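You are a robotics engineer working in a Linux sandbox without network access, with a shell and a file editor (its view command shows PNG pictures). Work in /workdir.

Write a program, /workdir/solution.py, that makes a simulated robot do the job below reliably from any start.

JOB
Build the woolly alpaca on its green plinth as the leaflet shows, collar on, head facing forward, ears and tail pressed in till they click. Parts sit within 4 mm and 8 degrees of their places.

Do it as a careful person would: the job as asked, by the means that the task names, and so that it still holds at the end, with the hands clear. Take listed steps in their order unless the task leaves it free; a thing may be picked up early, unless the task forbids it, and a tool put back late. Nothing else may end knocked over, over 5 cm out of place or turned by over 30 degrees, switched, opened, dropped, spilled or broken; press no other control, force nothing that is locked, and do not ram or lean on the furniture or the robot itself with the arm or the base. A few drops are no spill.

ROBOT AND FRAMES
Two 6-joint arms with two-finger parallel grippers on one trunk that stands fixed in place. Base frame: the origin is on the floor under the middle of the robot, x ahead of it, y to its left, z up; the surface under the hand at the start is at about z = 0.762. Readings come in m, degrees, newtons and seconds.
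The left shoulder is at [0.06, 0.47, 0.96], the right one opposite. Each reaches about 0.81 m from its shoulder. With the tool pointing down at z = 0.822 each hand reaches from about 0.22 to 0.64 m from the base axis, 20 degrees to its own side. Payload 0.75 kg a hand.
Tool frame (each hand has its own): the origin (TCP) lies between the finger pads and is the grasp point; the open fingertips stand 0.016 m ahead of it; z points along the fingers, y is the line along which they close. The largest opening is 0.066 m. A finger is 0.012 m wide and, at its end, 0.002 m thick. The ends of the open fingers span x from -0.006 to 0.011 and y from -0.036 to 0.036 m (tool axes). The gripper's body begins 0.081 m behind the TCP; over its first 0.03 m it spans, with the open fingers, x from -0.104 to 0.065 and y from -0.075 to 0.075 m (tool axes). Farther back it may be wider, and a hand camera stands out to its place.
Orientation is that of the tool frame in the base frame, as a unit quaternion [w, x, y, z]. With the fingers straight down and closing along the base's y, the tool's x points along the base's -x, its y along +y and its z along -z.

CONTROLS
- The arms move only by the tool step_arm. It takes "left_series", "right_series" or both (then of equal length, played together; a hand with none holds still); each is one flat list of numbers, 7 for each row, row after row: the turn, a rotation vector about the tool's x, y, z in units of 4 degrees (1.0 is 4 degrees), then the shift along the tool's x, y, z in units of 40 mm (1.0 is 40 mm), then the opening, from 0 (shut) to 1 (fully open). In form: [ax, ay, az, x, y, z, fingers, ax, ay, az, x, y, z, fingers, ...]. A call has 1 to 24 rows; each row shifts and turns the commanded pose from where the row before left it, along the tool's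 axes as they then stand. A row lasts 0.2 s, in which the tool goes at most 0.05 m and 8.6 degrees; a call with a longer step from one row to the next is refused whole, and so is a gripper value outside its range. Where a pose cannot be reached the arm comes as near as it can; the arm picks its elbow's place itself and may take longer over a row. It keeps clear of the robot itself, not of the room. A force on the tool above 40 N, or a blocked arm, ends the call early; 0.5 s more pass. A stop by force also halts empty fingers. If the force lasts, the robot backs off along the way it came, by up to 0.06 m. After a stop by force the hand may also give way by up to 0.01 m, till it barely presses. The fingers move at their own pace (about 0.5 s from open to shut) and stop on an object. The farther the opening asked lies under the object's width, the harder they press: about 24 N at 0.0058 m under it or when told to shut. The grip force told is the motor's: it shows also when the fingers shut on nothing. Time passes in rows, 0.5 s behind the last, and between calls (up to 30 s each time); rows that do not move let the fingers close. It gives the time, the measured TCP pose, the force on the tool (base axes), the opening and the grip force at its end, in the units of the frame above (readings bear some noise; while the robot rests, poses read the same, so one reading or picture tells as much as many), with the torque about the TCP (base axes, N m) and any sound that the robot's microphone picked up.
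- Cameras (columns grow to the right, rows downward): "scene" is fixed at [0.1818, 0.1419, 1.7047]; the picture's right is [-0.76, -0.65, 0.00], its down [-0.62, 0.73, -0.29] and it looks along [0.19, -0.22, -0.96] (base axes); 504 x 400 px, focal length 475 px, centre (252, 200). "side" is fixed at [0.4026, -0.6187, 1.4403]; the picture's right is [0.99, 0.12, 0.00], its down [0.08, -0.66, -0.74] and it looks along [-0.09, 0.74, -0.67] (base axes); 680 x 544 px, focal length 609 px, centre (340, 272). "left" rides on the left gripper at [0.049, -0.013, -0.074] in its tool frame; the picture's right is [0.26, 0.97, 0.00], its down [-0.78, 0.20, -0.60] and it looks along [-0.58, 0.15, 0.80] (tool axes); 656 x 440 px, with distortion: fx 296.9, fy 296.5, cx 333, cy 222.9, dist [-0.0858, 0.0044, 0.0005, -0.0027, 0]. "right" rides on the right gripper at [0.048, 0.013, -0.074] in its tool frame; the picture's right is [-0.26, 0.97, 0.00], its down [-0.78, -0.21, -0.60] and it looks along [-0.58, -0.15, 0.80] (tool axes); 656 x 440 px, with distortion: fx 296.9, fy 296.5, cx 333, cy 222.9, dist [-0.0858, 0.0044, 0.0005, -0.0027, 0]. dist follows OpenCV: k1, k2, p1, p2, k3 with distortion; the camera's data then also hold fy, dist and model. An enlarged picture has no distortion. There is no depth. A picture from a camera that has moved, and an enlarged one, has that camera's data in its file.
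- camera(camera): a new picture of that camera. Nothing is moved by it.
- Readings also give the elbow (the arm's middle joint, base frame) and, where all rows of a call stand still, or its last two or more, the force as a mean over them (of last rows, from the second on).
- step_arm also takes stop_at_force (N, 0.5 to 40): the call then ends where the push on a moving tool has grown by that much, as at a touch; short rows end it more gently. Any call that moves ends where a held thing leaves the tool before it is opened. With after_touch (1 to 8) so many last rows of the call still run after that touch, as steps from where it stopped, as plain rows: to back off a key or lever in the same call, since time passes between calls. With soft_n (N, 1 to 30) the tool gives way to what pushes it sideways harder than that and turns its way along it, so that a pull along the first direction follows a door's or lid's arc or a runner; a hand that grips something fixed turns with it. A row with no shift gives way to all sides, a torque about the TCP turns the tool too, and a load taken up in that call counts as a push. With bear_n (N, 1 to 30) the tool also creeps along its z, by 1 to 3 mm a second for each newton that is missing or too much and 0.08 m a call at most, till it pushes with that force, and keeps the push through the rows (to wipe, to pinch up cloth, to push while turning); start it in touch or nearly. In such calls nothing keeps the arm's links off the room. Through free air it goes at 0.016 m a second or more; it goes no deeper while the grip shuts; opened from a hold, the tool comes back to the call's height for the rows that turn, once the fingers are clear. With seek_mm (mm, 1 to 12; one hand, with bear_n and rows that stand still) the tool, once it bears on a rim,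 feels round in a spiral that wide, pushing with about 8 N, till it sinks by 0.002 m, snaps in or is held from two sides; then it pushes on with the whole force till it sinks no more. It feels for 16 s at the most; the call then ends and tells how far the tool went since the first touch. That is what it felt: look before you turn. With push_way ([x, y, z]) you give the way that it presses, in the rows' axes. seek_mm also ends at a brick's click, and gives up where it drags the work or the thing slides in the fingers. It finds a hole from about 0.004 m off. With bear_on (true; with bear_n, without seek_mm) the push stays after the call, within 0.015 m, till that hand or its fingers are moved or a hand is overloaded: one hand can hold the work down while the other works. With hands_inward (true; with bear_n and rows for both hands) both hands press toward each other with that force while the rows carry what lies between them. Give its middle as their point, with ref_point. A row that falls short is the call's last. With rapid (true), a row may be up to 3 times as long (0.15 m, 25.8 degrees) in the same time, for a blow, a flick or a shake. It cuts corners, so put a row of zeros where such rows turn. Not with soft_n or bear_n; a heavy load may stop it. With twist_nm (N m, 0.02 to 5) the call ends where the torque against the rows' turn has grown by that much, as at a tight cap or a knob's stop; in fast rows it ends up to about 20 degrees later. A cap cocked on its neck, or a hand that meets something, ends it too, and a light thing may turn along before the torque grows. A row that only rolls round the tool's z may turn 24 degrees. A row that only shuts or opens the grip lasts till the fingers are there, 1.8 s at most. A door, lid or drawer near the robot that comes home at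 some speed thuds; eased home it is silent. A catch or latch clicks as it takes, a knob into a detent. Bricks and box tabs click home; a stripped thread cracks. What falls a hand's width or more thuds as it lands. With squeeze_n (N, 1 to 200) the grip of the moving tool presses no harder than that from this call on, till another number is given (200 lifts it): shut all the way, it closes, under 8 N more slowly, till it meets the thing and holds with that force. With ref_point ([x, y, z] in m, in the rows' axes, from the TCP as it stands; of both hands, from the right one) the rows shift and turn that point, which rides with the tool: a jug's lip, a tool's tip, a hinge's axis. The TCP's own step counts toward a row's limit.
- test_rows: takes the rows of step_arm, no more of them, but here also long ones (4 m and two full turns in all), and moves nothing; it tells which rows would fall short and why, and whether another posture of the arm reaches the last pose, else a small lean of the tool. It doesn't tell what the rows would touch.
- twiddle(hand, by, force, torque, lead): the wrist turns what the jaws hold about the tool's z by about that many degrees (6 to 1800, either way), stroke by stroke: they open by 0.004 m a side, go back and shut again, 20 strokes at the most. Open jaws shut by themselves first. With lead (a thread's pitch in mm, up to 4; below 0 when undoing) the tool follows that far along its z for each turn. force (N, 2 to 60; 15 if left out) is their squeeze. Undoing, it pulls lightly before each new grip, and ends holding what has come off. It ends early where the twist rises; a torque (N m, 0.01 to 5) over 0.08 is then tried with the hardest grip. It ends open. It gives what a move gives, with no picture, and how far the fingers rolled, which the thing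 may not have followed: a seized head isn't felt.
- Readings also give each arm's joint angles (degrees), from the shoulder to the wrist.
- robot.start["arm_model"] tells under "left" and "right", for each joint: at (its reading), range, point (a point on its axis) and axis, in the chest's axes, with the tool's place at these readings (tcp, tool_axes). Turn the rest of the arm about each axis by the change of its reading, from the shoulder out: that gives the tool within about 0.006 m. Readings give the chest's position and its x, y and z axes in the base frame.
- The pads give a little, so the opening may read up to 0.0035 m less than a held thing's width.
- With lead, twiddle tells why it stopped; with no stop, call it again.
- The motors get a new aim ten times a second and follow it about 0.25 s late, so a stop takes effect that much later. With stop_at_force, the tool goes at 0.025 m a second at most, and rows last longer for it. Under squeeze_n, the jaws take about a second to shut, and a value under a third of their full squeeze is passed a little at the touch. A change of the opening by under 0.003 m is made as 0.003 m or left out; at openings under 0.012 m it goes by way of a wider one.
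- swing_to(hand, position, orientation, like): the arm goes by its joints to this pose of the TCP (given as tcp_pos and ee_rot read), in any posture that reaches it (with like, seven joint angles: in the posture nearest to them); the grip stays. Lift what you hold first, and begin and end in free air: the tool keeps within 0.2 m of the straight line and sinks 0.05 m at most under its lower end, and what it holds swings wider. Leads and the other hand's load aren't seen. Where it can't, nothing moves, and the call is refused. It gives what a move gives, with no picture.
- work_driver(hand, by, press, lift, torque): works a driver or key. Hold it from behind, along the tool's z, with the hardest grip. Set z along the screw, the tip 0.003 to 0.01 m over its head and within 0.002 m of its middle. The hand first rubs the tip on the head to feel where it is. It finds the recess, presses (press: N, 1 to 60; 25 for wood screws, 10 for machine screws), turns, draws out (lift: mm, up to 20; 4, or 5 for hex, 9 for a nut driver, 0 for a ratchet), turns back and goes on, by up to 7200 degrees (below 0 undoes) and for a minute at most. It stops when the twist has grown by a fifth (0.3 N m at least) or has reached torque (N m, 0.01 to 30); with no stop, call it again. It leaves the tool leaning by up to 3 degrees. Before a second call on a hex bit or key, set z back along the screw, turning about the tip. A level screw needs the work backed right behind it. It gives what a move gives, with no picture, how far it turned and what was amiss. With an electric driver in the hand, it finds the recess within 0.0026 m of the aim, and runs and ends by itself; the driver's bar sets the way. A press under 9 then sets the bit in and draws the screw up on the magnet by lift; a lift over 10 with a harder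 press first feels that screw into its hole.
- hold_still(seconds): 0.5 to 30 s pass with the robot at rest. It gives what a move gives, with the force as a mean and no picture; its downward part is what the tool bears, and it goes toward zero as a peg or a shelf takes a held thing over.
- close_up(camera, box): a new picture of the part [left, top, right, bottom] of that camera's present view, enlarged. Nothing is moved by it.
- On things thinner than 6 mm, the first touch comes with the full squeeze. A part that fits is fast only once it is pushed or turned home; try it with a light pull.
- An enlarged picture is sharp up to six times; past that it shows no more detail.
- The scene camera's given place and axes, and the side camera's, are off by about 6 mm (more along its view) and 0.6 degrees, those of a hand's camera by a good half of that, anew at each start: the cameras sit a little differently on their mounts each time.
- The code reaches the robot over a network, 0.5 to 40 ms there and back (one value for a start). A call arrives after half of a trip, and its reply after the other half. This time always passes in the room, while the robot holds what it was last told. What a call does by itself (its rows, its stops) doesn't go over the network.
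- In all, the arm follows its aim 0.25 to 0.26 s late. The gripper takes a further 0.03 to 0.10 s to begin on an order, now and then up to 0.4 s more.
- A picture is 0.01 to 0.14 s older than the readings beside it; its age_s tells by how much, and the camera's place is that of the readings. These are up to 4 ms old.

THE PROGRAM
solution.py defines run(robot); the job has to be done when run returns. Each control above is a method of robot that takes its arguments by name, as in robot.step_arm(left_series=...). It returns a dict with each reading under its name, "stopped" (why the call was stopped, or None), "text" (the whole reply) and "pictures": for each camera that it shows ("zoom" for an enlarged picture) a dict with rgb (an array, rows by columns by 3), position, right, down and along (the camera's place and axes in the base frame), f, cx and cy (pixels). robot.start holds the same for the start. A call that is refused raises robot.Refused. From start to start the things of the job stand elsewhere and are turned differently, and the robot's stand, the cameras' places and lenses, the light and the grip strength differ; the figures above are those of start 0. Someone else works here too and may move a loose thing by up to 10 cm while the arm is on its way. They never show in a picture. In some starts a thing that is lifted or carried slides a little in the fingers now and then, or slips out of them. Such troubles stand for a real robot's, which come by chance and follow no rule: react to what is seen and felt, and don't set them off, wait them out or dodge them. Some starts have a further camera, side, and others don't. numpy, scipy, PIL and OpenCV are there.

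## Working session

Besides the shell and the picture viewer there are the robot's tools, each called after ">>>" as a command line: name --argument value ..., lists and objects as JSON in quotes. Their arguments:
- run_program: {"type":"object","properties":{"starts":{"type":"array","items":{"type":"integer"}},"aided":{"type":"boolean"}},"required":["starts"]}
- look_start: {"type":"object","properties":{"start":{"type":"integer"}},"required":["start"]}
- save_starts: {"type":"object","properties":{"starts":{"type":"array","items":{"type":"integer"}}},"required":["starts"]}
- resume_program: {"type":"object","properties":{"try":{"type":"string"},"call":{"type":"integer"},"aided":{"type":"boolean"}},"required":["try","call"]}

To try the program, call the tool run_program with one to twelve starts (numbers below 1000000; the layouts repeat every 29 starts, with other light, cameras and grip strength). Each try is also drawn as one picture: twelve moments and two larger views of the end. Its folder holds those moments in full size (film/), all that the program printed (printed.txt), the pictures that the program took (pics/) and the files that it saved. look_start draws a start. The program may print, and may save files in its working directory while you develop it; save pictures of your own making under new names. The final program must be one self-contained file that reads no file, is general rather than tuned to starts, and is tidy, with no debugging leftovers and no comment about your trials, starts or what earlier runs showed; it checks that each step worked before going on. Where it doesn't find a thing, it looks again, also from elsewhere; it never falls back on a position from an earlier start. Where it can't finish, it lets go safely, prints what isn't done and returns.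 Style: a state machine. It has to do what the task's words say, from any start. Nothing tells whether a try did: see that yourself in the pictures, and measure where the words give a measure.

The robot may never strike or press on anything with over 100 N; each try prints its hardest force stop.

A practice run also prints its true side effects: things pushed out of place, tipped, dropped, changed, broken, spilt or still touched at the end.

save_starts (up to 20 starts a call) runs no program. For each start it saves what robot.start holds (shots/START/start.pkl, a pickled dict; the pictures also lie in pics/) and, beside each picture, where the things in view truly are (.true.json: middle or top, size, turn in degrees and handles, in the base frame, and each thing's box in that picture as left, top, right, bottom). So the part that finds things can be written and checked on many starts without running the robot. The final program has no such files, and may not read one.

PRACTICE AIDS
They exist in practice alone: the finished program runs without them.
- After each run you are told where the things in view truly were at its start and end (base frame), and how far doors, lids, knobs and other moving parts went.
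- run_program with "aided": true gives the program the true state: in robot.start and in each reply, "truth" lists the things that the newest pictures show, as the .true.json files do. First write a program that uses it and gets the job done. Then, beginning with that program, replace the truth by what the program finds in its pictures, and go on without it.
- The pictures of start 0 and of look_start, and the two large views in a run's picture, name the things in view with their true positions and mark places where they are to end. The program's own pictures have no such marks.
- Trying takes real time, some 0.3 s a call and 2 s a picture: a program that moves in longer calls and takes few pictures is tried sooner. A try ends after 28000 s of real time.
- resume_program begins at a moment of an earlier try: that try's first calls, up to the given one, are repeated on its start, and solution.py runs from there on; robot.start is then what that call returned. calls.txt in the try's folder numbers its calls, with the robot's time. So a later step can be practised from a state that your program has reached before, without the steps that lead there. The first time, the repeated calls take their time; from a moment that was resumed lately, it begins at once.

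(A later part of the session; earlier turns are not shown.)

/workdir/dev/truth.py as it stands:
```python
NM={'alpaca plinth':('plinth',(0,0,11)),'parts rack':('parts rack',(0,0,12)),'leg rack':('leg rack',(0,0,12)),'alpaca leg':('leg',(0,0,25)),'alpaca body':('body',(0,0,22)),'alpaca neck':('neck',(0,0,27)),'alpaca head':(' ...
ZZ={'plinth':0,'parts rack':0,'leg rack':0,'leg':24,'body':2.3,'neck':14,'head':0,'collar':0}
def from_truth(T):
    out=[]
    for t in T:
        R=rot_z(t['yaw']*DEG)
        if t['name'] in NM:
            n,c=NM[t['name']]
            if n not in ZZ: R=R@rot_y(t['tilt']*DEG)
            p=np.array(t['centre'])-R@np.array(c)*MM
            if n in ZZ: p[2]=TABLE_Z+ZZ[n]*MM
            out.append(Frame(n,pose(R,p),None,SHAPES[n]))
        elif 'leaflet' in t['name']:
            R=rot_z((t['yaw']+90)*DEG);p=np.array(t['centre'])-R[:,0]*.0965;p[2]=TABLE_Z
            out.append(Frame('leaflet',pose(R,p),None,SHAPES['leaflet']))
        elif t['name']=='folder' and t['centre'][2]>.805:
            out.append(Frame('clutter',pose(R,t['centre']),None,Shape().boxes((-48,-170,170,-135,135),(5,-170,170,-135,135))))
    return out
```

```bash
cd /workdir && cat src/h_job.py
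```

```text
# ----------------------------------------------------------------------------------------------
# The job
# ----------------------------------------------------------------------------------------------

PRESS_FORCES = (6, 11, 15, 18, 21, 24, 27, 30)
WRIGGLES = (0, 0, 1 / 3, -1 / 3, 2 / 3, -2 / 3, 1, -1)
EAR_TIP_RISE = 16 * MM
MOST_MISSES, MOST_TRIES, MOST_SURVEYS, MOST_STATES = 6, 14, 30, 900


class State(Enum):
    SURVEY = auto()
    FORESEE = auto()
    EXAMINE = auto()
    CHOOSE = auto()
    REACH = auto()
    TAKE = auto()
    CARRY = auto()
    ALIGN = auto()
    INSERT = auto()
    PRESS = auto()
    RELEASE = auto()
    CHECK = auto()
    RECOVER = auto()
    INSPECT = auto()
    GIVE_UP = auto()
    DONE = auto()


def offset_from(seat, part):
    """How far the part's leading point is from its place in the seat, and by what angle the part is askew."""
    entry = np.array(HANDLING[part.name].entry) * MM
    local = inverse(seat_pose(seat)) @ part.world
    askew = norm(rot_log(local[:3, :3])) if HANDLING[part.name].turns == 1 else angle_between(local[:3, 2], UP)
    return apply(local, entry) - entry, askew


class Job:
    """Builds the alpaca: each state is a method that gives the next one."""

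    def __init__(self, robot):
        self.place = Workplace(robot)
        self.seated, self.tries, self.surveys, self.inspections = {}, Counter(), 0, 0
        self.part = self.grasp = self.setting = self.eye = None
        self.misses, self.within_reach = 0, {}

    @property
    def arm(self):
        return self.grasp.arm

    @property
    def holding(self):
        return self.grasp is not None and self.arm.held is not None

    def run(self):
        state = State.SURVEY
        for count in itertools.count():
            if state is State.DONE:
                return
            if count >= MOST_STATES:
                state = State.GIVE_UP
            try:
                state = getattr(self, state.name.lower())()
            except (Halted, self.place.robot.Refused):
                state = State.DONE if state is State.GIVE_UP else State.RECOVER

    # What is to be done

    def open_steps(self):
        """The steps that are not done: the kind of part, and its free seats."""
        steps = []
        for name, base, holes in STEPS:
            taken = [seat.local[:3, 3] for seat in self.seated.values() if seat.name == name]
            free = [hole for hole in holes if all(norm(np.array(hole) * MM - place) > MM for place in taken)]
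            if free:
                steps.append((name, seats_on(name, self.place.named(base)[0], free)))
        return steps

    def loose(self, name):
        return [t for t in self.place.named(name) if t not in self.seated]

    def planner(self, part):
        return Planner(part, self.place.things, self.place.arms)

    def stages(self, seat):
        """Supposes a part in the seat. Gives for each later one how awkward its seat is, that seat, and what stands then."""
        things = [t for t in self.place.things if t.name not in HANDLING or t in self.seated]
        built = {seat.name: Frame(seat.name, seat.local, seat.base, SHAPES[seat.name])}
        things.append(built[seat.name])
        for name, seats in self.open_steps():
            seats = [s._replace(base=built.get(s.base.name, s.base)) for s in seats
                     if name != "leg" and (name != seat.name or norm((s.local - seat.local)[:3, 3]) > MM)]
            while seats:
                planner = Planner(Frame(name, shape=SHAPES[name]), things, self.place.arms)
                costs = [min((option[0] for option in planner.suitable([s])), default=10) for s in seats]
                hardest = seats.pop(int(np.argmax(costs)))
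                yield max(costs), hardest, list(things)
                built[name] = Frame(name, hardest.local, hardest.base, SHAPES[name])
                things.append(built[name])

    def ranked(self, name, seats):
        """The seats, those first that leave the most room for what comes later."""
        if name == "leg":
            source = np.mean([middle(t) for t in self.loose(name)], axis=0)
            shoulder = min((arm.origin for arm in self.place.arms), key=lambda origin: norm(origin - source))
            return sorted(seats, key=lambda seat: -norm(seat_pose(seat)[:3, 3] - shoulder))
        return sorted(seats, key=lambda seat: sum(stage[0] for stage in self.stages(seat)) if len(seats) > 1 else 0)

    def uncertain(self, step):
        """The parts for later steps that are not known to stay within reach while the alpaca grows."""
        return [t for t in self.place.things if t.name in HANDLING and t.name not in ("leg", "body", step)
                and t.parent is None and self.tries[t, step] < 2
                and (t not in self.within_reach or norm(middle(t) - self.within_reach[t]) > 0.008)]

    def neighbours(self, part, within):
        """The loose parts near the part, nearest first."""
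        points = apply(part.world, part.shape.cloud(4))
        gaps = {t: Solids([t]).distances(points, within).min() for t in self.place.things
                if t.name in HANDLING and t is not part and t.parent is None}
        return sorted((t for t, gap in gaps.items() if gap < within), key=gaps.get)

    def burden(self, part):
        """The loose parts that lie on the part."""
        return [t for t in self.neighbours(part, 3 * MM)
                if t.name in SMALL and raised(t) > 3 * MM and middle(t)[2] > middle(part)[2] + 3 * MM]

    def options(self, name, seats):
        """Ways to get on with a step, the best first: cost, grasp, setting and part."""
        parts = [t for t in self.loose(name) if t not in self.place.lost]
        begun = [t for t in parts if t.parent is seats[0].base]
        if begun:
            parts, seats = begun[:1], [min(seats, key=lambda seat: norm((seat.local - begun[0].local)[:3, 3])
                                           + 0.01 * offset_from(seat, begun[0])[1])]
        free = [t for t in parts if not self.burden(t)]
        for seat in self.ranked(name, seats):
            for limit in (7.0, 14.0):
                yield min(((*self.planner(t).direct([seat], limit), t) for t in free),
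                          key=lambda option: option[0], default=(0, None))
                for part in free if self.tries[name, "moved"] < 2 * len(parts) + 1 and limit < 10 else ():
                    yield *self.planner(part).detour([seat], self.place.free_spots(part)), part
        for part in parts:
            for thing in self.burden(part) + self.neighbours(part, 0.035):
                yield *self.planner(thing).detour([], self.place.free_spots(thing)), thing

    # Looking at the work

    def look_at_part(self, arm, radius):
        """Looks at the part from a hand; tells whether it is there."""
        part, root = self.part, self.part.chain()[-1]
        shot = self.place.snap(arm, ball(apply(part.world, hub(part)), radius))
        scores = self.place.study([shot], list(dict.fromkeys([root, part])))
        return scores.get(part, 0) > FOUND + 0.1 * (part.name != "tail") and scores.get(root, 1) > FOUND - 0.1

    def look_around(self, arm):
        """Searches around the place where the part has turned out not to be; gives the next state."""
        place, part, spot = self.place, self.part, apply(self.part.world, hub(self.part))
        if part.parent is not None:
            return State.SURVEY
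        place.mirages.append((part.name, spot))
        place.lose(part)
        place.find_lost(place.snap(arm, ball(spot, 0.2)))
        return State.SURVEY if part in place.lost else State.CHOOSE

    def look_at_work(self, seat=None):
        """Looks at the part, and at the mouth of a seat, from its hand and from the watching one."""
        place, handling = self.place, HANDLING[self.part.name]
        points, targets = [ball(p, 0.012) for p in apply(self.part.world, self.part.shape.cloud(20))], [self.part]
        if seat is not None and seat.base is not TABLE:
            points.append(ball(apply(seat_pose(seat), (handling.entry + handling.mouth * UP) * MM), 0.03))
            targets.insert(0, seat.base.chain()[-1])
        if self.holding:
            place.belief.loosen(self.part, 0.04 * jolt(self.part))
        shots = [place.snap(self.arm, np.vstack(points))]
        if self.eye is not None and seat is not None:
            shots.append(place.snap(self.eye, np.vstack(points), 6))
        return place.study(shots, targets)

    def seat_is_there(self, scores):
        base = self.setting.seat.base
        seen = [scores[t] for t in self.place.family(base.chain()[-1]) if t in scores and t is not self.part]
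        return base is TABLE or (bool(seen) and scores.get(base, max(seen)) > FOUND)

    def hold(self):
        """The present hold, as the pictures have shown it."""
        return self.grasp.hold._replace(pose=inverse(self.part.local))

    def aim(self, height):
        """The tool's goal, and its leading point, for the part that high above its seat."""
        goal = shifted(seat_pose(self.setting.seat, self.setting.turn), height * UP) @ inverse(self.part.local)
        entry = self.grasp.hold.grip if self.setting.seat.base is TABLE else np.array(HANDLING[self.part.name].entry) * MM
        return goal, apply(self.part.local, entry)

    def height(self):
        return -self.arm.miss(*self.aim(0.0))[2]

    def mouth(self):
        return 0.0 if self.setting.seat.base is TABLE else HANDLING[self.part.name].mouth * MM

    def slipped_out(self):
        return self.arm.width < 0.5 * self.grasp.hold.width * MM

    # The states

    def survey(self):
        """Finds out where everything is: from overhead, and from the hands for what that doesn't show."""
        place = self.place
        self.surveys, self.eye = self.surveys + 1, None
        if self.surveys > MOST_SURVEYS:
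            return State.GIVE_UP
        if self.holding:
            place.travel(self.arm, self.grasp.hover)
        for arm in sorted(place.arms, key=lambda a: -a.tool.world[2, 3]) * 2:
            place.park(arm)
        place.take_stock(place.survey_shot())
        for arm in place.arms:
            if arm not in place.calibrated and place.named("plinth")[0] not in place.lost:
                place.calibrate(arm)
        wanted = [t for t in place.lost if t.parent is None and (t.name != "parts rack" or self.surveys == 1)
                  and self.tries[t, "sought"] < 3]
        if wanted:
            self.tries.update((t, "sought") for t in wanted)
            place.sweep(wanted)
        self.seated = {t: seat for t, seat in self.seated.items() if t.parent is seat.base}
        if len(place.calibrated) < len(place.arms):
            return State.SURVEY
        return State.CARRY if self.holding else State.CHOOSE

    def foresee(self):
        """Moves a loose part now, if the grown alpaca would keep the hands from it when its turn comes."""
        steps = self.open_steps()
        seat = self.ranked(*next(step for step in steps if step[0] != "leg"))[0]
        stages = {stage[1].name: stage[1:] for stage in self.stages(seat)}
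        for part in self.uncertain(steps[0][0]):
            self.tries[part, steps[0][0]] += 1
            seat, things = stages.get(part.name, (None, []))
            later = Planner(part, things, self.place.arms)
            if seat is None or self.burden(part) or later.easiest(7) < 7:
                self.within_reach[part] = middle(part)
                continue
            self.part = part
            if not self.tries[part, "examined"]:
                return State.EXAMINE
            _, grasp, setting = self.planner(part).detour([seat], self.place.free_spots(part), later)
            if grasp:
                self.grasp, self.setting = grasp, setting
                return State.REACH
        return State.CHOOSE

    def examine(self):
        """Looks closely at a part that seems hard to take; it may not lie as it was seen from afar."""
        place, part = self.place, self.part
        self.tries[part, "examined"] += 1
        arms = sorted(place.arms, key=lambda arm: norm(middle(part) - arm.origin))
        views = [(swing, elevation, 0, 0.2) for elevation in (75, 62, 50) for swing in (0, 25, -25)]
        for arm in arms if self.tries[part, "examined"] % 2 else arms[::-1]:
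            if place.view(arm, middle(part), views, part):
                place.belief.loosen(part, 0.3 * jolt(part))
                return State.CHOOSE if self.look_at_part(arm, 0.06) else self.look_around(arm)
        return State.SURVEY

    def choose(self):
        """Picks the next part, and the way to bring it to its seat or to a better place on the table."""
        steps = self.open_steps()
        if not steps:
            return State.INSPECT
        name, seats = steps[0]
        if seats[0].base not in self.place.lost and self.uncertain(name):
            return State.FORESEE
        self.tries[name, len(seats)] += 1
        if self.tries[name, len(seats)] > MOST_TRIES:
            return State.GIVE_UP
        if seats[0].base not in self.place.lost:
            for option in self.options(name, seats):
                if option[1] is not None:
                    _, self.grasp, self.setting, self.part = option
                    self.tries[name, "moved"] += self.setting.seat.base is TABLE
                    return State.REACH
        parts = [t for t in self.loose(name) if t not in self.place.lost]
        if not parts or self.tries[name, len(seats)] % 2 == 0:
            return State.SURVEY
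        self.part = min(parts, key=lambda part: self.tries[part, "examined"])
        return State.EXAMINE

    def reach(self):
        """Brings the open hand over the part, and down around it."""
        place, arm, part, hold = self.place, self.arm, self.part, self.grasp.hold
        self.eye, arm.opening = None, self.grasp.opening
        if clearance(arm, self.grasp.angles, arm.opening, Solids(place.other(arm).limbs), tips=False) < 0.02:
            place.park(place.other(arm))
        place.travel(arm, self.grasp.hover)
        place.belief.loosen(part, 0.05 * jolt(part))
        if not self.look_at_part(arm, 0.06):
            return self.look_around(arm)
        for above in (0.012, 0.0):
            goal = part.world @ hold.pose
            angles = arm.posture_near(goal, arm.angles)
            if angles is None or self.planner(part).try_grasp(arm, hold, angles)[1] is None:
                arm.line(0.025 * UP)
                return State.CHOOSE
            if above and not (arm.settle(shifted(goal, above * UP), FINGERTIP, 1.5 * MM)
                              and self.look_at_part(arm, 0.04)):
                return State.RECOVER
        arm.settle(shifted(goal, 0.006 * UP), FINGERTIP, 1.2 * MM, 0.008, 4)
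        arm.settle(goal, FINGERTIP, 1.1 * MM, 0.004, 3, push=0)
        miss = arm.miss(goal, FINGERTIP)
        return State.TAKE if norm(miss[:2]) < 2.7 * MM and miss[2] > -4.5 * MM else State.RECOVER

    def take(self):
        """Shuts the fingers, checks that they hold the part, and lifts it clear."""
        place, arm, part, hold = self.place, self.arm, self.part, self.grasp.hold
        arm.grip(0)
        if not -5 * MM < arm.width - hold.width * MM < 3.5 * MM:
            arm.grip(self.grasp.opening)
            place.belief.loosen(part, jolt(part))
            return State.RECOVER
        carrier, arm.held, arm.clicked, self.misses = part.parent, part, False, 0
        part.hang_on(arm.tool)
        part.local = shifted(part.local, (0, -apply(part.local, hold.grip)[1], 0))
        place.belief.restart(part, 0.2 * jolt(part))
        if carrier is not None:
            place.belief.loosen(carrier.chain()[-1], 0.15 * jolt(carrier.chain()[-1]))
        if carrier is self.setting.seat.base and self.height() < self.mouth() - 4 * MM:
            return State.INSERT
        arm.rise(0.006 if carrier is None else 0.018, 0.005)
        arm.line(max(arm.pose_at(self.grasp.hover)[2, 3] - arm.tool.world[2, 3], 0.02) * UP)
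        self.look_at_work()
        return State.RECOVER if self.slipped_out() else State.CARRY

    def carry(self):
        """Takes the part over its seat, with the other hand posted to watch."""
        place, arm, seat = self.place, self.arm, self.setting.seat
        planner = self.planner(self.part)
        seats = [seat] if seat.base not in place.lost and self.misses <= MOST_MISSES else []
        self.setting = (planner.setting(arm, self.hold(), seats)[1]
                        or planner.put_down(arm, self.hold(), place.free_spots(self.part, 12)))
        if self.setting is None:
            return State.GIVE_UP
        seat, eye, handling = self.setting.seat, place.other(arm), HANDLING[self.part.name]
        mouth = apply(seat_pose(seat), (handling.entry + (handling.mouth + 8) * UP) * MM)
        pegs = [apply(leg.world, (0, 0, 0.068)) for leg in place.named("leg")]
        points = np.array(pegs) if seat.name == "body" else ball(mouth, 0.005)
        postures = [self.setting.angles, self.setting.hover]
        self.eye = eye if seat.base is not TABLE and place.watch(eye, arm, postures, points) else None
        if self.eye is None:
            place.park(eye)
        place.travel(arm, self.setting.hover)
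        return State.ALIGN

    def align(self):
        """Lines the part up just above the mouth of its seat, by what the two cameras show."""
        arm, seat = self.arm, self.setting.seat
        for above in (0.007, 0.003) if seat.base is not TABLE else (0.004,):
            scores = self.look_at_work(seat)
            if self.slipped_out():
                return State.RECOVER
            if not self.seat_is_there(scores):
                arm.line(0.03 * UP)
                return State.SURVEY
            angles = arm.posture_near(self.aim(0.0)[0], arm.angles)
            if angles is None or norm(arm.miss(*self.aim(0.0))[3:]) > 6 * DEG and self.misses < 4:
                self.misses += 1
                arm.line(0.015 * UP)
                return State.CARRY
            arm.settle(*self.aim(self.mouth() + above), max(0.2 * above, 0.6 * MM))
        return State.INSERT

    def insert(self):
        """Lowers the part in short, light moves, and wriggles it where it sticks. Where it stays on the rim, it is
        lifted and lined up anew; one that stands firm in the mouth is let go, to settle by itself."""
        arm, mouth, stalls, turn = self.arm, self.mouth(), 0, self.setting.turn
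        for _ in range(50):
            height = self.height()
            wriggle = HANDLING[self.part.name].wriggle * DEG * (2.5 * MM < height < mouth - 1.2 * MM)
            if height < 0.7 * MM or stalls >= (len(WRIGGLES) if wriggle else 3):
                break
            stride = 0.0022 if height > mouth - 5 * MM else 0.004 if height < 0.02 else 0.008
            turn = turn if stalls else self.setting.turn
            self.setting = self.setting._replace(turn=turn + WRIGGLES[stalls] * wriggle)
            arm.nudge(*self.aim(max(height - stride, -MM)), push=min(0.01 + 0.8 * stalls, 3))
            stalls = stalls + 1 if height - self.height() < 0.25 * min(stride, height) else 0
        self.setting = self.setting._replace(turn=turn if stalls else self.setting.turn)
        if self.slipped_out():
            return State.RECOVER
        firm = self.part.name in ("neck", "body", "head") and self.misses >= 2
        if mouth and self.height() > mouth - (1.2 * MM if firm else 4 * MM):
            self.misses += 1
            arm.settle(*self.aim(max(mouth, self.height()) + 4 * MM), 1.5 * MM, tries=2, push=0)
            return State.ALIGN if self.misses <= MOST_MISSES else State.CARRY
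        return State.PRESS if self.part.name in SMALL and mouth else State.RELEASE

    def press(self):
        """Presses an ear or the tail straight down, harder and harder, till it clicks.
        An ear is first taken by its tapering tip, where the fingers cannot slide down it."""
        arm, part = self.arm, self.part
        if part.name == "ear":
            standing, higher = part.world, shifted(arm.tool.world, EAR_TIP_RISE * UP)
            arm.grip(self.setting.opening)
            arm.rise(EAR_TIP_RISE - 2 * MM, 0.008)
            arm.settle(higher, FINGERTIP, 0.8 * MM, tries=5)
            arm.grip(0)
            part.local = inverse(arm.tool.world) @ standing
        for force in PRESS_FORCES:
            if arm.clicked or self.height() < -9 * MM:
                break
            arm.nudge(*self.aim(self.height() - MM), push=force)
        arm.nudge(*self.aim(self.height()), push=0)
        return State.RELEASE

    def release(self):
        """Opens the fingers and draws them straight up."""
        place, arm, part, seat = self.place, self.arm, self.part, self.setting.seat
        arm.grip(self.setting.opening)
        part.hang_on(None if seat.base is TABLE else seat.base)
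        arm.held = None
        if seat.base is TABLE:
            part.local = seat_pose(seat, self.setting.turn)
        else:
            part.local = seat.local
            place.belief.loosen(seat.base.chain()[-1], 0.06 * jolt(seat.base.chain()[-1]))
        place.belief.restart(part, (0.01 if arm.clicked else 0.3) * jolt(part))
        arm.rise(0.014, 0.007)
        arm.line(max(arm.pose_at(self.setting.hover)[2, 3] - arm.tool.world[2, 3] + 0.01, 0.025) * UP)
        return State.CHECK

    def check(self):
        """Looks whether the part sits where it should; an ear or the tail has to have clicked, too."""
        part, seat, clicked = self.part, self.setting.seat, self.arm.clicked and self.part.name in SMALL
        score = self.look_at_work(seat).get(part, 0)
        if clicked and seat.base is not TABLE:
            self.seated[part], part.local = seat, seat.local
        elif score < FOUND - 0.1 * (part.name == "tail"):
            self.place.lose(part)
            return State.SURVEY
        elif seat.base is not TABLE:
            offset, askew = offset_from(seat, part)
            if norm(offset) < 2.5 * MM and askew < 6 * DEG and (part.name not in SMALL or self.tries[part, "set"] >= 3):
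                self.seated[part] = seat
            else:
                self.tries[part, "set"] += 1
        return State.CHOOSE

    def recover(self):
        """After a stop, a slip or a miss: gets the hand clear, and finds out how things stand."""
        self.tries["recover"] += 1
        if self.grasp is None or self.tries["recover"] > 4 * MOST_TRIES:
            return State.SURVEY if self.grasp is None else State.GIVE_UP
        arm = self.arm
        if self.holding:
            arm.grip(0)
        if self.holding and self.slipped_out():
            arm.held, arm.opening = None, self.grasp.opening
            self.place.lose(self.part)
        if arm.tool.world[2, 3] < TABLE_Z + 0.3:
            arm.rise(0.012, 0.006)
            arm.line(0.04 * UP)
        return State.SURVEY

    def inspect(self):
        """Looks the finished alpaca over from both sides, and parks the arms."""
        place, centre = self.place, middle(self.place.named("body")[0]) + 0.02 * UP
        self.inspections += 1
        for part in self.seated:
            place.belief.loosen(part, 0.1 * jolt(part))
        views = [(swing, elevation, 0, 0.3) for elevation in (25, 40) for swing in (0, 20, -20)]
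        shots = [place.snap(arm, ball(centre, 0.14)) for arm in place.arms if place.view(arm, centre, views)]
        scores = place.study(shots, place.named("plinth")) if shots else {}
        amiss = [part for part, seat in self.seated.items()
                 if scores.get(part, 1) < FOUND - 0.1 or norm(offset_from(seat, part)[0]) > 3.5 * MM]
        if amiss and self.inspections < 3:
            top = [part for part in amiss if part.name in SMALL and scores.get(part, 0) > FOUND]
            if not top:
                return State.SURVEY
            del self.seated[top[0]]
            return State.CHOOSE
        for arm in place.arms * 2:
            place.park(arm)
        if amiss:
            print("Not done: these parts may not sit right:", ", ".join(part.name for part in amiss))
        return State.DONE

    def give_up(self):
        """Puts down what is held, parks the arms and tells what is missing."""
        print("Not done:", ", ".join(name for name, _ in self.open_steps()) or "the last inspection")
        if self.holding:
            self.place.travel(self.arm, self.grasp.hover)
            self.arm.follow([self.grasp.angles], 0.015)
            self.arm.grip(self.grasp.opening)
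            self.arm.held = None
            self.place.lose(self.part)
            self.arm.follow([self.grasp.hover], 0.015)
        for arm in self.place.arms * 2:
            self.place.park(arm)
        return State.DONE


def run(robot):
    Job(robot).run()
```

```bash
cd /workdir && cat src/d_arm.py; cat dev/rs.py dev/ed.py dev/tools.py
```

```text
# ----------------------------------------------------------------------------------------------
# The arms
# ----------------------------------------------------------------------------------------------

UPPER_ARM, FOREARM, WRIST_TO_TCP = np.array([0.05955, 0.0, 0.3]), 0.3, 0.1997
LOWEST = np.radians([-175, -104, 2, -175, -105, -175])
HIGHEST = np.radians([175, 70, 178, 175, 126, 175])
DOWN = np.diag([-1.0, 1.0, -1.0])
FULL_OPENING = 0.066
FINGERTIP = np.array([3.5, 0.0, 16.0]) * MM

STIFFNESS = np.array([60.0, 330.0, 220.0, 80.0, 100.0, 12.0])
UNMODELLED = spread(0.5, 0.13)


def finger_shapes(side):
    slices = [(16, -1.5, 8.7, 0, 1.6), (-30, -21.5, 17, 3.7, 24.5), (-47, -29, 28, 5, 27.5), (-69, -22, 16, 6, 26)]
    slices = [(z, x0, x1, side * y0, side * y1) for z, x0, x1, y0, y1 in slices]
    return Shape().boxes(*slices[:2]), Shape().boxes(*slices[1:])


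def palm_shape(side):
    blocks = [(-94, -69, -22, 16, -76, 76), (-200, -90, -36, 24, -30, 30), (-140, -92, -120, -66, -23, 23),
              (-140, -116, -66, -36, -20, 20), (-100, -78, 16, 62, 13 * side - 13, 13 * side + 13)]
    shape = Shape()
    for low, high, *span in blocks:
        shape.boxes((low, *span), (high, *span))
    return shape


FINGER_SHAPES = {side: finger_shapes(side) for side in (1, -1)}
FOREARM_SHAPE = Shape().boxes((-25, -25, 25, -38, 38), (150, -25, 25, -38, 38)).boxes(
    (150, -36, 36, -40, 40), (322, -36, 36, -40, 40))
UPPER_ARM_SHAPE = Shape().boxes((0, -25, 25, -50, 50), (310, -25, 70, -45, 45))


class Linkage(Frame):
    """From an arm's shoulder to its TCP. Its unknowns are the errors of the six joint readings."""

    def __init__(self, side, shoulder):
        super().__init__("linkage", parent=shoulder)
        self.side, self.reading, self.errors = side, np.zeros(6), np.zeros(6)

    def links(self, angles):
        """The upper arm's, forearm's and TCP's poses from the shoulder, and the joints' axes."""
        a, b, c, d, e, f = angles
        upper = rot_z(self.side * a) @ rot_y(b)
        fore = upper @ rot_y(c)
        rolled = fore @ rot_z(self.side * d)
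        tool = rolled @ rot_y(e) @ rot_z(self.side * f)
        elbow = upper @ UPPER_ARM
        tcp = elbow + FOREARM * fore[:, 2] + WRIST_TO_TCP * tool[:, 2]
        axes = self.side * UP, upper[:, 1], upper[:, 1], self.side * fore[:, 2], rolled[:, 1], self.side * tool[:, 2]
        return pose(upper), pose(rolled, elbow), pose(tool, tcp), np.array(axes)

    def tcp(self, angles):
        return self.links(angles)[2]

    def jacobian(self, angles):
        """The TCP's twist for each joint, in the shoulder's axes."""
        _, fore, tool, axes = self.links(angles)
        pivots = np.array([(0, 0, 0), (0, 0, 0), fore[:3, 3]] + [tool[:3, 3] - WRIST_TO_TCP * tool[:3, 2]] * 3)
        return np.vstack([np.cross(axes, tool[:3, 3] - pivots).T, axes.T])

    def solutions(self, T):
        """The joint angles, elbow up, that put the TCP at T from the shoulder."""
        wrist = T[:3, 3] - WRIST_TO_TCP * T[:3, 2]
        upper, kink = norm(UPPER_ARM), math.atan2(UPPER_ARM[0], UPPER_ARM[2])
        cosine = (wrist @ wrist - upper ** 2 - FOREARM ** 2) / (2 * upper * FOREARM)
        if abs(cosine) > 1:
            return []
        bend, waist = math.acos(cosine), heading(wrist)
        lean = (math.atan2(math.hypot(wrist[0], wrist[1]), wrist[2]) - kink
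                - math.atan2(FOREARM * math.sin(bend), upper + FOREARM * cosine))
        M = (rot_z(waist) @ rot_y(lean + bend + kink)).T @ T[:3, :3]
        pitch = math.atan2(math.hypot(M[0, 2], M[1, 2]), M[2, 2])
        return [np.array([self.side * waist, lean, bend + kink, self.side * math.atan2(k * M[1, 2], k * M[0, 2]),
                          k * pitch, self.side * math.atan2(k * M[2, 1], -k * M[2, 0])]) for k in (1, -1)]

    def state(self):
        return self.errors

    def displace(self, state, change):
        self.errors = state + change
        self.local = self.tcp(self.reading + self.errors)

    def change_from(self, state):
        return self.errors - state

    def lever(self, point):
        return super().lever(point) @ self.jacobian(self.reading + self.errors)


class Drive:
    """How the joints trail their commands: they sag under the arm's weight, and turn only once the command has
    crossed a slack that friction leaves. What the commands are truly off by is learnt from every free move."""

    def __init__(self, linkage):
        self.linkage, self.trim = linkage, np.zeros(12)
        self.covariance = np.diag(np.radians([0] * 6 + [0.06] * 6 + [0.03, 0.1, 0.06, 0.03, 0.04, 0.03]) ** 2)
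        self.command = None

    def lose_track(self, angles):
        self.command = angles - self.lag(angles)[0]
        self.covariance[:6] = self.covariance[:, :6] = 0
        self.covariance[:6, :6] = spread(5, 0.8, self.linkage.tcp(angles)[:3, 3])

    def lag(self, angles):
        """The joints' sag, and half their slack."""
        _, fore, tool, axes = self.linkage.links(angles)
        elbow, wrist = fore[:3, 3], tool[:3, 3] - WRIST_TO_TCP * tool[:3, 2]
        hand = wrist + 0.1 * tool[:3, 2]
        levers = elbow + wrist + hand, wrist + hand - 2 * elbow, hand - wrist, hand - wrist
        loads = np.array([0, *(cross(UP, lever) @ axis for lever, axis in zip(levers, axes[1:])), 0])
        sag = loads * (0, 0.89, 0.68, 4.6, 2.6, 0)
        slack = 0.117, max(0.315 + 0.45 * loads[1], 0.4), 0.39, 0.106, 0.175, 0.1
        return np.radians(sag) + self.trim[:6], np.maximum(np.radians(slack) + self.trim[6:], 0.03 * DEG)

    def lead(self, angles, ways):
        """The command under which joints that turn these ways (1, -1, or 0 for still) read these angles."""
        sag, slack = self.lag(angles)
        return angles - sag + ways * slack

    def urge(self, angles, ways):
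        """The further lead for joints that stick, so that they already trail these ways by more than their slack."""
        sag, slack = self.lag(angles)
        return ways * np.clip(ways * (self.command + sag - angles) - slack - 0.1 * DEG, 0, 0.5 * DEG)

    def scatter(self, angles):
        """The covariance of what each move adds to the joints' aim by chance."""
        back = np.linalg.pinv(self.linkage.jacobian(angles), 0.01)
        return back @ spread(0.6, 0.13) @ back.T + np.diag(np.radians([0.05, 0.08, 0.1, 0.05, 0.05, 0.05]) ** 2)

    def best_step(self, angles, lever, wanted):
        """The joints' step that brings lever @ step nearest to what is wanted; joints left still add no scatter."""
        scatter, best = 0.6 * self.scatter(angles), (math.inf, None)
        for free in map(np.array, itertools.product((0, 1), repeat=6)):
            used = lever * free
            step = np.linalg.solve(used.T @ used + 1e-3 * np.eye(6), used.T @ wanted)
            cost = norm(used @ step - wanted) ** 2 + np.trace(used @ scatter @ used.T)
            best = min(best, (cost, step), key=lambda pair: pair[0])
        return best[1]

    def learn(self, angles, ways, travel):
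        """Takes in where a free move, travel radians long, has ended, with the joints last turning these ways."""
        self.covariance[6:12, 6:12] += np.eye(6) * (0.01 * DEG) ** 2 * (1 + min(travel / DEG, 60))
        sag, slack = self.lag(angles)
        behind = self.command + sag - angles
        ways = np.where((ways == 0) & (np.abs(behind) > slack), np.sign(behind), ways)
        offset = np.eye(6)
        offset[:3, 3:] = -skew(self.linkage.tcp(angles)[:3, 3])
        offset = np.linalg.pinv(self.linkage.jacobian(angles), 0.01) @ offset
        turned = ways != 0
        H, surprise = np.hstack([offset, np.eye(6), -np.diag(ways)])[turned], (ways * slack - behind)[turned]
        S = H @ self.covariance @ H.T + self.scatter(angles)[np.ix_(turned, turned)]
        S += np.diag(np.maximum(surprise ** 2 - 5 * np.diag(S), 0))
        gain = self.covariance @ H.T @ np.linalg.inv(S)
        self.covariance -= gain @ S @ gain.T
        self.command, self.trim = self.command + offset @ gain[:6] @ surprise, self.trim + gain[6:] @ surprise


class Halted(Exception):
    """A move was cut short, or there is no way to make it."""


def camera_pose(picture):
    left, _, right = np.linalg.svd(np.array([picture["right"], picture["down"], picture["along"]]).T)
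    return pose(left @ right, picture["position"])


class Arm:
    """One arm: where it truly is, what it was told, and how to get it somewhere despite its friction."""

    def __init__(self, robot, hand, belief):
        self.robot, self.hand, self.belief = robot, hand, belief
        side = 1 if hand == "right" else -1
        self.origin = np.array([0.06, -0.47 * side, 0.96])
        self.shoulder = Frame("shoulder", pose(p=self.origin))
        self.linkage = Linkage(side, self.shoulder)
        self.tool = Frame("tool", parent=self.linkage, shape=palm_shape(side))
        self.fingers = [Frame("finger", parent=self.tool, shape=s) for k in (1, -1) for s in FINGER_SHAPES[k]]
        self.upper = Frame("upper arm", parent=self.shoulder, shape=UPPER_ARM_SHAPE)
        self.fore = Frame("forearm", parent=self.shoulder, shape=FOREARM_SHAPE)
        self.limbs = [self.tool, self.upper, self.fore] + self.fingers
        belief.restart(self.shoulder, spread(2.5, (0.35, 0.35, 0.05)))
        belief.restart(self.linkage, np.diag(np.radians([1.2, 0.7, 0.7, 2.2, 1.4, 1.8]) ** 2))
        belief.restart(self.tool, UNMODELLED)
        self.width = self.opening = FULL_OPENING
        self.force, self.held, self.clicked = np.zeros(3), None, False
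        self.read(robot.start)
        self.drive = Drive(self.linkage)
        self.drive.lose_track(self.angles)
        self.lens = {k: v for k, v in robot.start["pictures"][hand].items() if k != "rgb"}
        self.size = robot.start["pictures"][hand]["rgb"].shape[1::-1]
        self.mount = inverse(self.told_pose(self.angles)) @ camera_pose(self.lens)
        self.camera = Frame(hand, self.mount, self.tool)
        along = np.concatenate([self.mount[:3, 2] * 5 * MM, np.zeros(3)])
        belief.restart(self.camera, spread(2.5, 0.4) + np.outer(along, along))

    @property
    def angles(self):
        return self.linkage.reading

    def told_pose(self, angles):
        return shifted(self.linkage.tcp(angles), self.origin)

    def pose_at(self, angles):
        """Where the tool truly is when the joints read these angles."""
        return self.shoulder.local @ self.linkage.tcp(angles + self.linkage.errors) @ self.tool.local

    def postures(self, T):
        """The readings, within the joints' ranges, that put the tool truly at T."""
        local = inverse(self.shoulder.local) @ T @ inverse(self.tool.local)
        found = [q - self.linkage.errors for q in self.linkage.solutions(local)]
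        return [q for q in found if (q > LOWEST + 2.5 * DEG).all() and (q < HIGHEST - 2.5 * DEG).all()]

    def posture_near(self, T, angles):
        """The readings for T that continue from the angles, or None."""
        found = [q for q in self.postures(T) if np.abs(q - angles).max() < 70 * DEG]
        return min(found, key=lambda q: norm(q - angles), default=None)

    def refine(self, angles, twist):
        """Rounded angles, made to agree with a finer reading of the TCP's position or pose."""
        jacobian = self.linkage.jacobian(angles)[:len(twist)]
        noise = np.diag(np.array([0.05 * MM] * 3 + [0.02 * DEG] * 3)[:len(twist)] / (0.05 * DEG)) ** 2
        return angles + jacobian.T @ np.linalg.solve(jacobian @ jacobian.T + noise, twist)

    def take_angles(self, angles):
        keep = math.exp(-norm(angles - self.angles) / (50 * DEG))
        self.belief.fade(self.tool, keep, (1.005 - keep ** 2) * UNMODELLED)
        self.tool.local = nudged(np.eye(4), keep * twist_between(np.eye(4), self.tool.local))
        self.set_angles(angles)

    def set_angles(self, angles):
        self.linkage.reading = angles
        self.linkage.displace(self.linkage.errors, 0)
        self.upper.local, self.fore.local = self.linkage.links(angles + self.linkage.errors)[:2]

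    def read(self, reply):
        angles = np.radians(np.delete(reply[self.hand + "_joint angles"], 2))
        self.take_angles(self.refine(angles, np.array(reply[self.hand + "_tcp_pos"]) - self.told_pose(angles)[:3, 3]))
        self.width, self.force = reply[self.hand + "_gripper_width"], np.array(reply[self.hand + "_ft_force"])
        self.clicked |= any(sound in str(reply.get("heard")) for sound in ("click", "snap"))
        for finger, side in zip(self.fingers, (1, 1, -1, -1)):
            finger.local = pose(p=(0, side * self.width / 2, 0))

    def read_picture(self, picture):
        told = camera_pose(picture) @ inverse(self.mount)
        self.take_angles(self.refine(self.angles, twist_between(self.told_pose(self.angles), told)))

    def send(self, commands):
        """Plays the joint commands, each in as few rows as it can take."""
        rows, reached = [], []
        for start, end in zip([self.drive.command] + commands, commands):
            twist = twist_between(self.linkage.tcp(start), self.linkage.tcp(end))
            length = max(norm(twist[:3]) / 0.047, norm(twist[3:]) / (8.1 * DEG), np.abs(end - start).max() / (14 * DEG))
            steps = np.linspace(start, end, 2 + int(length))
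            poses = [self.linkage.tcp(q) for q in steps]
            rows += [[*(rot_log(A[:3, :3].T @ B[:3, :3]) / (4 * DEG)), *(apply(inverse(A), B[:3, 3]) / 0.04),
                      self.opening / FULL_OPENING] for A, B in zip(poses, poses[1:])]
            reached += list(steps[1:])
        for k in range(0, len(rows), 24):
            reply = self.robot.step_arm(**{self.hand + "_series": [float(v) for row in rows[k:k + 24] for v in row]})
            self.read(reply)
            last = reached[k:k + 24][-1]
            self.drive.command = min([last] + self.linkage.solutions(self.linkage.tcp(last)),
                                     key=lambda q: norm(q - self.angles))
            if reply["stopped"] or any("out of reach" in key for key in reply):
                self.drive.lose_track(self.angles)
                raise Halted(reply["stopped"] or "out of reach")

    def pace(self, corners, speed):
        """Readings along the corners, speed metres apart at the most, easing off toward the end."""
        dense = np.vstack([np.linspace(a, b, 2 + int(np.abs(b - a).max() / (4 * DEG)))[:-1]
                           for a, b in zip(corners, corners[1:])] + [corners[-1]])
        poses = [self.linkage.tcp(q) for q in dense]
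        twists = np.array([twist_between(A, B) for A, B in zip(poses, poses[1:])])
        effort = np.max([np.linalg.norm(twists[:, :3], axis=1) / speed,
                         np.linalg.norm(twists[:, 3:], axis=1) / (7.6 * DEG),
                         np.abs(np.diff(dense, axis=0)).max(1) / (10 * DEG)], axis=0)
        marks = np.concatenate([[0], np.cumsum(effort + 1e-9)])
        steps = [0.0, 0.5] + [1.0] * max(math.ceil(marks[-1] - 1.4), 0) + [0.6, 0.3]
        when = np.cumsum(steps) * marks[-1] / sum(steps)
        return np.array([np.interp(when, marks, column) for column in dense.T]).T

    def follow(self, path, speed=0.044):
        """Goes through free air along the path of readings."""
        points = self.pace([self.angles] + path, speed)
        steps = np.diff(points, axis=0)
        ways = np.sign(steps) * (np.abs(steps) > 0.01 * DEG)
        self.send([self.drive.lead(points[0], 0.7 * ways[0])] + list(map(self.drive.lead, points[1:], ways)))
        steady = (ways[-1] == ways[-2]) & (np.abs(points[-1] - points[-3]) > 0.4 * DEG)
        self.drive.learn(self.angles, ways[-1] * steady, norm(points[-1] - points[0]))

    def line(self, shift, speed=0.03):
        """Carries the tool straight by the shift, as far as the arm reaches."""
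        path, T = [self.angles], self.tool.world
        for share in np.linspace(0, 1, 2 + int(norm(shift) / 0.02))[1:]:
            angles = self.posture_near(shifted(T, share * shift), path[-1])
            if angles is None:
                break
            path.append(angles)
        self.follow(path, speed)

    def grip(self, opening):
        self.opening = min(opening, FULL_OPENING)
        self.send([self.drive.command])

    def miss(self, goal, point):
        """The twist about the point (tool frame) that would take the tool to the goal."""
        return np.concatenate([apply(goal, point) - apply(self.tool.world, point),
                               twist_between(self.tool.world, goal)[3:]])

    def nudge(self, goal, point, push=None):
        """One short move of the point (tool frame) toward its place. Where it may touch something, push is given:
        with how many newtons it is to press down besides, or zero."""
        before, miss = self.angles, self.miss(goal, point)
        jacobian = self.linkage.lever(apply(self.tool.world, point))
        weights = 1 / np.array([0.5 * MM, 0.5 * MM, 0.8 * MM, 0.6 * DEG, 0.6 * DEG, 0.8 * DEG])
        step = self.drive.best_step(before, weights[:, None] * jacobian, weights * miss)
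        if norm(step) > 3 * DEG:
            target = self.posture_near(goal, before)
            if target is None:
                raise Halted("out of reach")
            step = target - before
        more = -push * jacobian[2] / STIFFNESS if push else self.drive.urge(before, np.sign(step))
        self.send([self.drive.lead(before + step, np.sign(step)) + more])
        if push is None:
            moved = self.angles - before
            self.drive.learn(self.angles, np.sign(moved) * (np.abs(moved) > 0.1 * DEG), norm(moved))

    def settle(self, goal, point, tolerance, stride=0.012, tries=8, push=None):
        """Brings the point (tool frame) to its place, sinking by at most stride a move; tells if it got there."""
        for _ in range(tries + int(max(-self.miss(goal, point)[2], 0) / stride)):
            miss = self.miss(goal, point)
            if norm(miss[:2]) < tolerance and abs(miss[2]) < 1.5 * tolerance and norm(miss[3:]) < 1.2 * DEG:
                return True
            sink = stride if norm(miss[:2]) < max(4 * tolerance, 3 * MM) else 0
            self.nudge(shifted(goal, max(-miss[2] - sink, 0) * UP), point, push)
            if min(sink, -miss[2]) > 7 * MM and self.miss(goal, point)[2] - miss[2] < 1.5 * MM:
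                raise Halted("something is in the way")
        return norm(self.miss(goal, point)[:3]) < 2.5 * tolerance

    def rise(self, height, stride):
        """Draws the fingertips straight up in short moves, out of what they may touch."""
        start = self.tool.world
        for _ in range(3 + int(height / stride)):
            risen = -self.miss(start, FINGERTIP)[2]
            if risen > height - MM:
                break
            self.nudge(shifted(start, min(risen + stride, height) * UP), FINGERTIP, 0)
exec(open('/workdir/dev/meas.py').read());exec(open('/workdir/dev/truth.py').read());import time
U=np.repeat([MM,DEG],3)
class R0:
    Refused=Exception
    def __init__(s,n): s.start=pickle.load(open(f'/workdir/shots/{n%29}/start.pkl','rb'))
def restore(run,start,n):
    d=pickle.load(open(f'/workdir/runs/{run:03d}_start{start}/ov/{n:04d}.pkl','rb'));job=Job(R0(start));w=job.place
    F={}
    for i,t in zip(d['kit'],w.kit): F[i]=t
    for a,arm in zip(d['arms'],w.arms):
        for k in ('tool','camera','linkage','shoulder'): F[a[k]]=getattr(arm,k)
    F[d['overhead']]=w.overhead
    w.belief.slots={};w.belief.covariance=d['cov'].copy()
    for i,(name,par,local,reading,errors,slot) in enumerate(d['frames']):
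        if i not in F: continue
        f=F[i];f.local=local;f.parent=F.get(par) if par is not None else None
        if reading is not None: f.reading,f.errors=reading,errors
        if slot is not None: w.belief.slots[f]=slot
    for a,arm in zip(d['arms'],w.arms):
        arm.set_angles(arm.angles);arm.width=arm.opening=a['width'];arm.held=F.get(a['held'])
        for finger,side in zip(arm.fingers,(1,1,-1,-1)): finger.local=pose(p=(0,side*arm.width/2,0))
    w.lost={F[i] for i in d['lost']};w.calibrated=set(w.arms)
    for c in d['clutter']:
        s=Shape();s.pieces.append(convex_piece(c.reshape(-1,3)));w.clutter.append(Frame('clutter',shape=s))
    shots=[Shot(dict(l,rgb=cv2.imdecode(j,1)[:,:,::-1]),F[c]) for l,c,j in d['shots']]
    for t in w.kit:
        if t.parent is not None and t.parent.name not in('tool','leg rack'):
            name,base,holes=[s for s in STEPS if s[0]==t.name][0]
            job.seated[t]=min(seats_on(name,t.parent,holes),key=lambda s:norm((s.local-t.local).ravel()*np.tile([1,1,1,100],4)))
    job.truth=d['truth']
    return job,w,shots,[F[i] for i in d['targets']]
def ov(w,shot,sc=1,crop=False): return overlay(shot,[t for t in w.things if len(t.shape.edges)],w.blockers(),sc,crop)
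def snaps(run,start): return [int(f[-8:-4]) for f in sorted(glob.glob(f'/workdir/runs/{run:03d}_start{start}/ov/*.pkl'))]
def sub(f,a,b,n=1):
    f='/workdir/'+f;s=open(f).read();assert s.count(a)>=1,(f,a);open(f,'w').write(s.replace(a,b) if n==0 else s.replace(a,b,n))
def between(f,a,b,new):
    f='/workdir/'+f;s=open(f).read();i=s.index(a);j=s.index(b,i) if b else len(s);open(f,'w').write(s[:i]+new+s[j:])
A,B,C,D,E,F,G,H=['src/'+n+'.py' for n in 'a_geometry b_vision c_parts d_arm e_plan f_search g_senses h_job'.split()]
import pickle,time,os,copyreg,json,traceback,resource
np.set_printoptions(precision=2,suppress=True,linewidth=200)
U=np.repeat([MM,DEG],3)
class Log:
    def __init__(s,robot): s.r=robot;s.start=robot.start;s.Refused=robot.Refused;s.n=0;s.L=[];s.f=open('trace.txt','w');s.clock=0;s.truth=[]
    def __getattr__(s,n):
        def f(**k):
            try: r=getattr(s.r,n)(**k)
            except s.Refused as e: note('REFUSED',n,e);raise
            s.n+=1;s.clock=r.get('clock',s.clock)
            for p in r.get('pictures',{}).values(): p['call']=s.n
            s.L.append((n,k,{a:b for a,b in r.items() if a not in('pictures','text')}))
            if r.get('heard') or r.get('stopped'): note('REPLY',r.get('heard'),r.get('stopped'))
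            s.truth=r.get('truth',[]) or s.truth
            return r
        return f
LOG=None
def note(*a):
    print('[%d]'%LOG.n,*[('%.2f'%x if isinstance(x,float) else x) for x in a],file=LOG.f,flush=True)
def draw(shot,things,blockers):
    im=shot.rgb[:,:,::-1].copy();S=Solids(blockers)
    for t in things:
        if not len(t.shape.edges): continue
        s=edge_samples(shot,t,S,6,150)
        if not len(s.points): continue
        for a,c in zip(shot.project(apply(t.world,s.points))[0],s.cues): cv2.circle(im,tuple(int(x*16) for x in a),12,[(255,255,0),(255,0,255),(0,255,255)][c],-1,cv2.LINE_AA,4)
    return im
def snapshot(w,shots,targets):
    frames=list(dict.fromkeys([f for t in w.kit+w.blockers()+list(w.belief.slots) for f in t.chain()]));ix={f:i for i,f in enumerate(frames)}
    return dict(frames=[(f.name,ix.get(f.parent),f.local,getattr(f,'reading',None),getattr(f,'errors',None),w.belief.slots.get(f)) for f in frames],cov=w.belief.covariance.copy(),
      shots=[(s.lens,ix[s.camera],cv2.imencode('.jpg',s.rgb[:,:,::-1],[1,97,cv2.IMWRITE_JPEG_SAMPLING_FACTOR,cv2.IMWRITE_JPEG_SAMPLING_FACTOR_444])[1]) for s in shots],targets=[ix[t] for t in targets],kit=[ix[t] for t in w.kit],lost=[ix[t] for t in w.lost],
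      clutter=[t.shape.pieces[0].facets for t in w.clutter],arms=[dict(tool=ix[a.tool],camera=ix[a.camera],linkage=ix[a.linkage],shoulder=ix[a.shoulder],width=a.width,held=ix.get(a.held)) for a in w.arms],overhead=ix[w.overhead],truth=LOG.truth)
def hook(cls,name):
    def deco(f):
        g=getattr(cls,name);setattr(cls,name,lambda *a,**k: f(g,*a,**k))
    return deco
@hook(Workplace,'study')
def _(g,self,shots,targets=()):
    os.makedirs('ov',exist_ok=True);n=shots[0].lens['call'];f='ov/%04d.pkl'%n
    if not os.path.exists(f): pickle.dump(snapshot(self,shots,targets),open(f,'wb'))
    before={t:t.world for t in targets};t0=time.process_time();sc=g(self,shots,targets)
    note('study',[s.lens['call'] for s in shots],' '.join('%s%s=%.2f'%('*'*(t in targets),t.name,v) for t,v in sc.items() if t in targets or v<.55),*[(twist_between(before[t],t.world)/U).round(1) for t in targets[-2:]],'%.1fs'%(time.process_time()-t0))
    for s in shots: cv2.imwrite('ov/%04d.jpg'%s.lens['call'],draw(s,self.things,self.blockers()),[1,85])
    return sc
@hook(Workplace,'locate')
def _(g,self,shot,thing,rests):
    r=g(self,shot,thing,rests);note('locate',thing.name,len(rests),float(r),thing not in self.lost,(apply(thing.world,hub(thing))/MM).round(),'tilt %.0f'%(angle_between(thing.world[:3,2],UP)/DEG));return r
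@hook(Workplace,'lock_on')
def _(g,self,arm,shot,things):
    os.makedirs('ov',exist_ok=True);n=shot.lens['call'];pickle.dump(snapshot(self,[shot],[]),open('ov/%04d.pkl'%n,'wb'))
    r=g(self,arm,shot,things);note('lock',r,np.degrees(arm.linkage.errors).round(1));return r
@hook(Workplace,'locate_in_socket')
def _(g,self,shot,part): g(self,shot,part);note('socket',part.name,part not in self.lost)
@hook(Arm,'settle')
def _(g,self,goal,point,tolerance,*a,**k):
    n=LOG.n;m=self.miss(goal,point);r=g(self,goal,point,tolerance,*a,**k);note('settle',r,LOG.n-n,(m/U).round(1)[:3],'->',(self.miss(goal,point)/U).round(1));return r
@hook(Arm,'nudge')
def _(g,self,goal,point,push=None):
    m=self.miss(goal,point);b=self.angles;c=self.drive.command;tr=self.drive.trim;g(self,goal,point,push);NUD.append((LOG.n,self.hand,push,b,c,tr,STEP[0],self.angles,self.force))
    note('  n',push,(m/U).round(1)[:3],'->',(self.miss(goal,point)/U).round(1),'F',self.force.round(),*(['h %.1f'%(JOB.height()/MM)] if JOB.holding else []))
NUD=[];STEP=[0]
@hook(Drive,'best_step')
def _(g,*a): STEP[0]=g(*a);return STEP[0]
@hook(Arm,'grip')
def _(g,self,o): g(self,o);note('grip',o/MM,self.width/MM)
@hook(Workplace,'travel')
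def _(g,self,arm,goal):
    t=time.process_time();g(self,arm,goal);note('travel',arm.hand,np.degrees(goal).round(),'err',np.degrees(arm.angles-goal).round(1),'%.1fs'%(time.process_time()-t))
for _s in State:
    if _s is not State.DONE:
        @hook(Job,_s.name.lower())
        def _(g,self,_s=_s):
            global JOB
            JOB=self;t=time.process_time();note('==',_s.name)
            try: r=g(self)
            except Halted as e: note('HALTED',e);raise
            if r is State.REACH: note('PLAN',self.part.name,self.arm.hand,'to',self.setting.seat.name,(self.setting.seat.local[:3,3]/MM).round(),'tilt %.0f open %.0f w %.0f'%(math.copysign(math.acos(-self.grasp.hold.pose[2,2])/DEG,-self.grasp.hold.pose[2,0]),self.grasp.opening/MM,self.grasp.hold.width),'%.1fs'%(time.process_time()-t))
            if _s is State.CHECK and self.setting.seat.base is not TABLE: o,a=offset_from(self.setting.seat,self.part);note('RESULT',self.part.name,self.part in self.seated,(o/MM).round(1),a/DEG,'click',self.arm.clicked,'misses',self.misses)
            return r
def run(robot):
    global LOG
    LOG=Log(robot);t=time.time()
    try: Job(LOG).run()
    except Exception: note('CRASH',traceback.format_exc());raise
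    finally: pickle.dump(NUD,open('nud.pkl','wb'));pickle.dump(LOG.L,open('log.pkl','wb'));note('END wall',time.time()-t,'cpu',time.process_time(),'clock',LOG.clock,'MB',resource.getrusage(0).ru_maxrss//1000)
```

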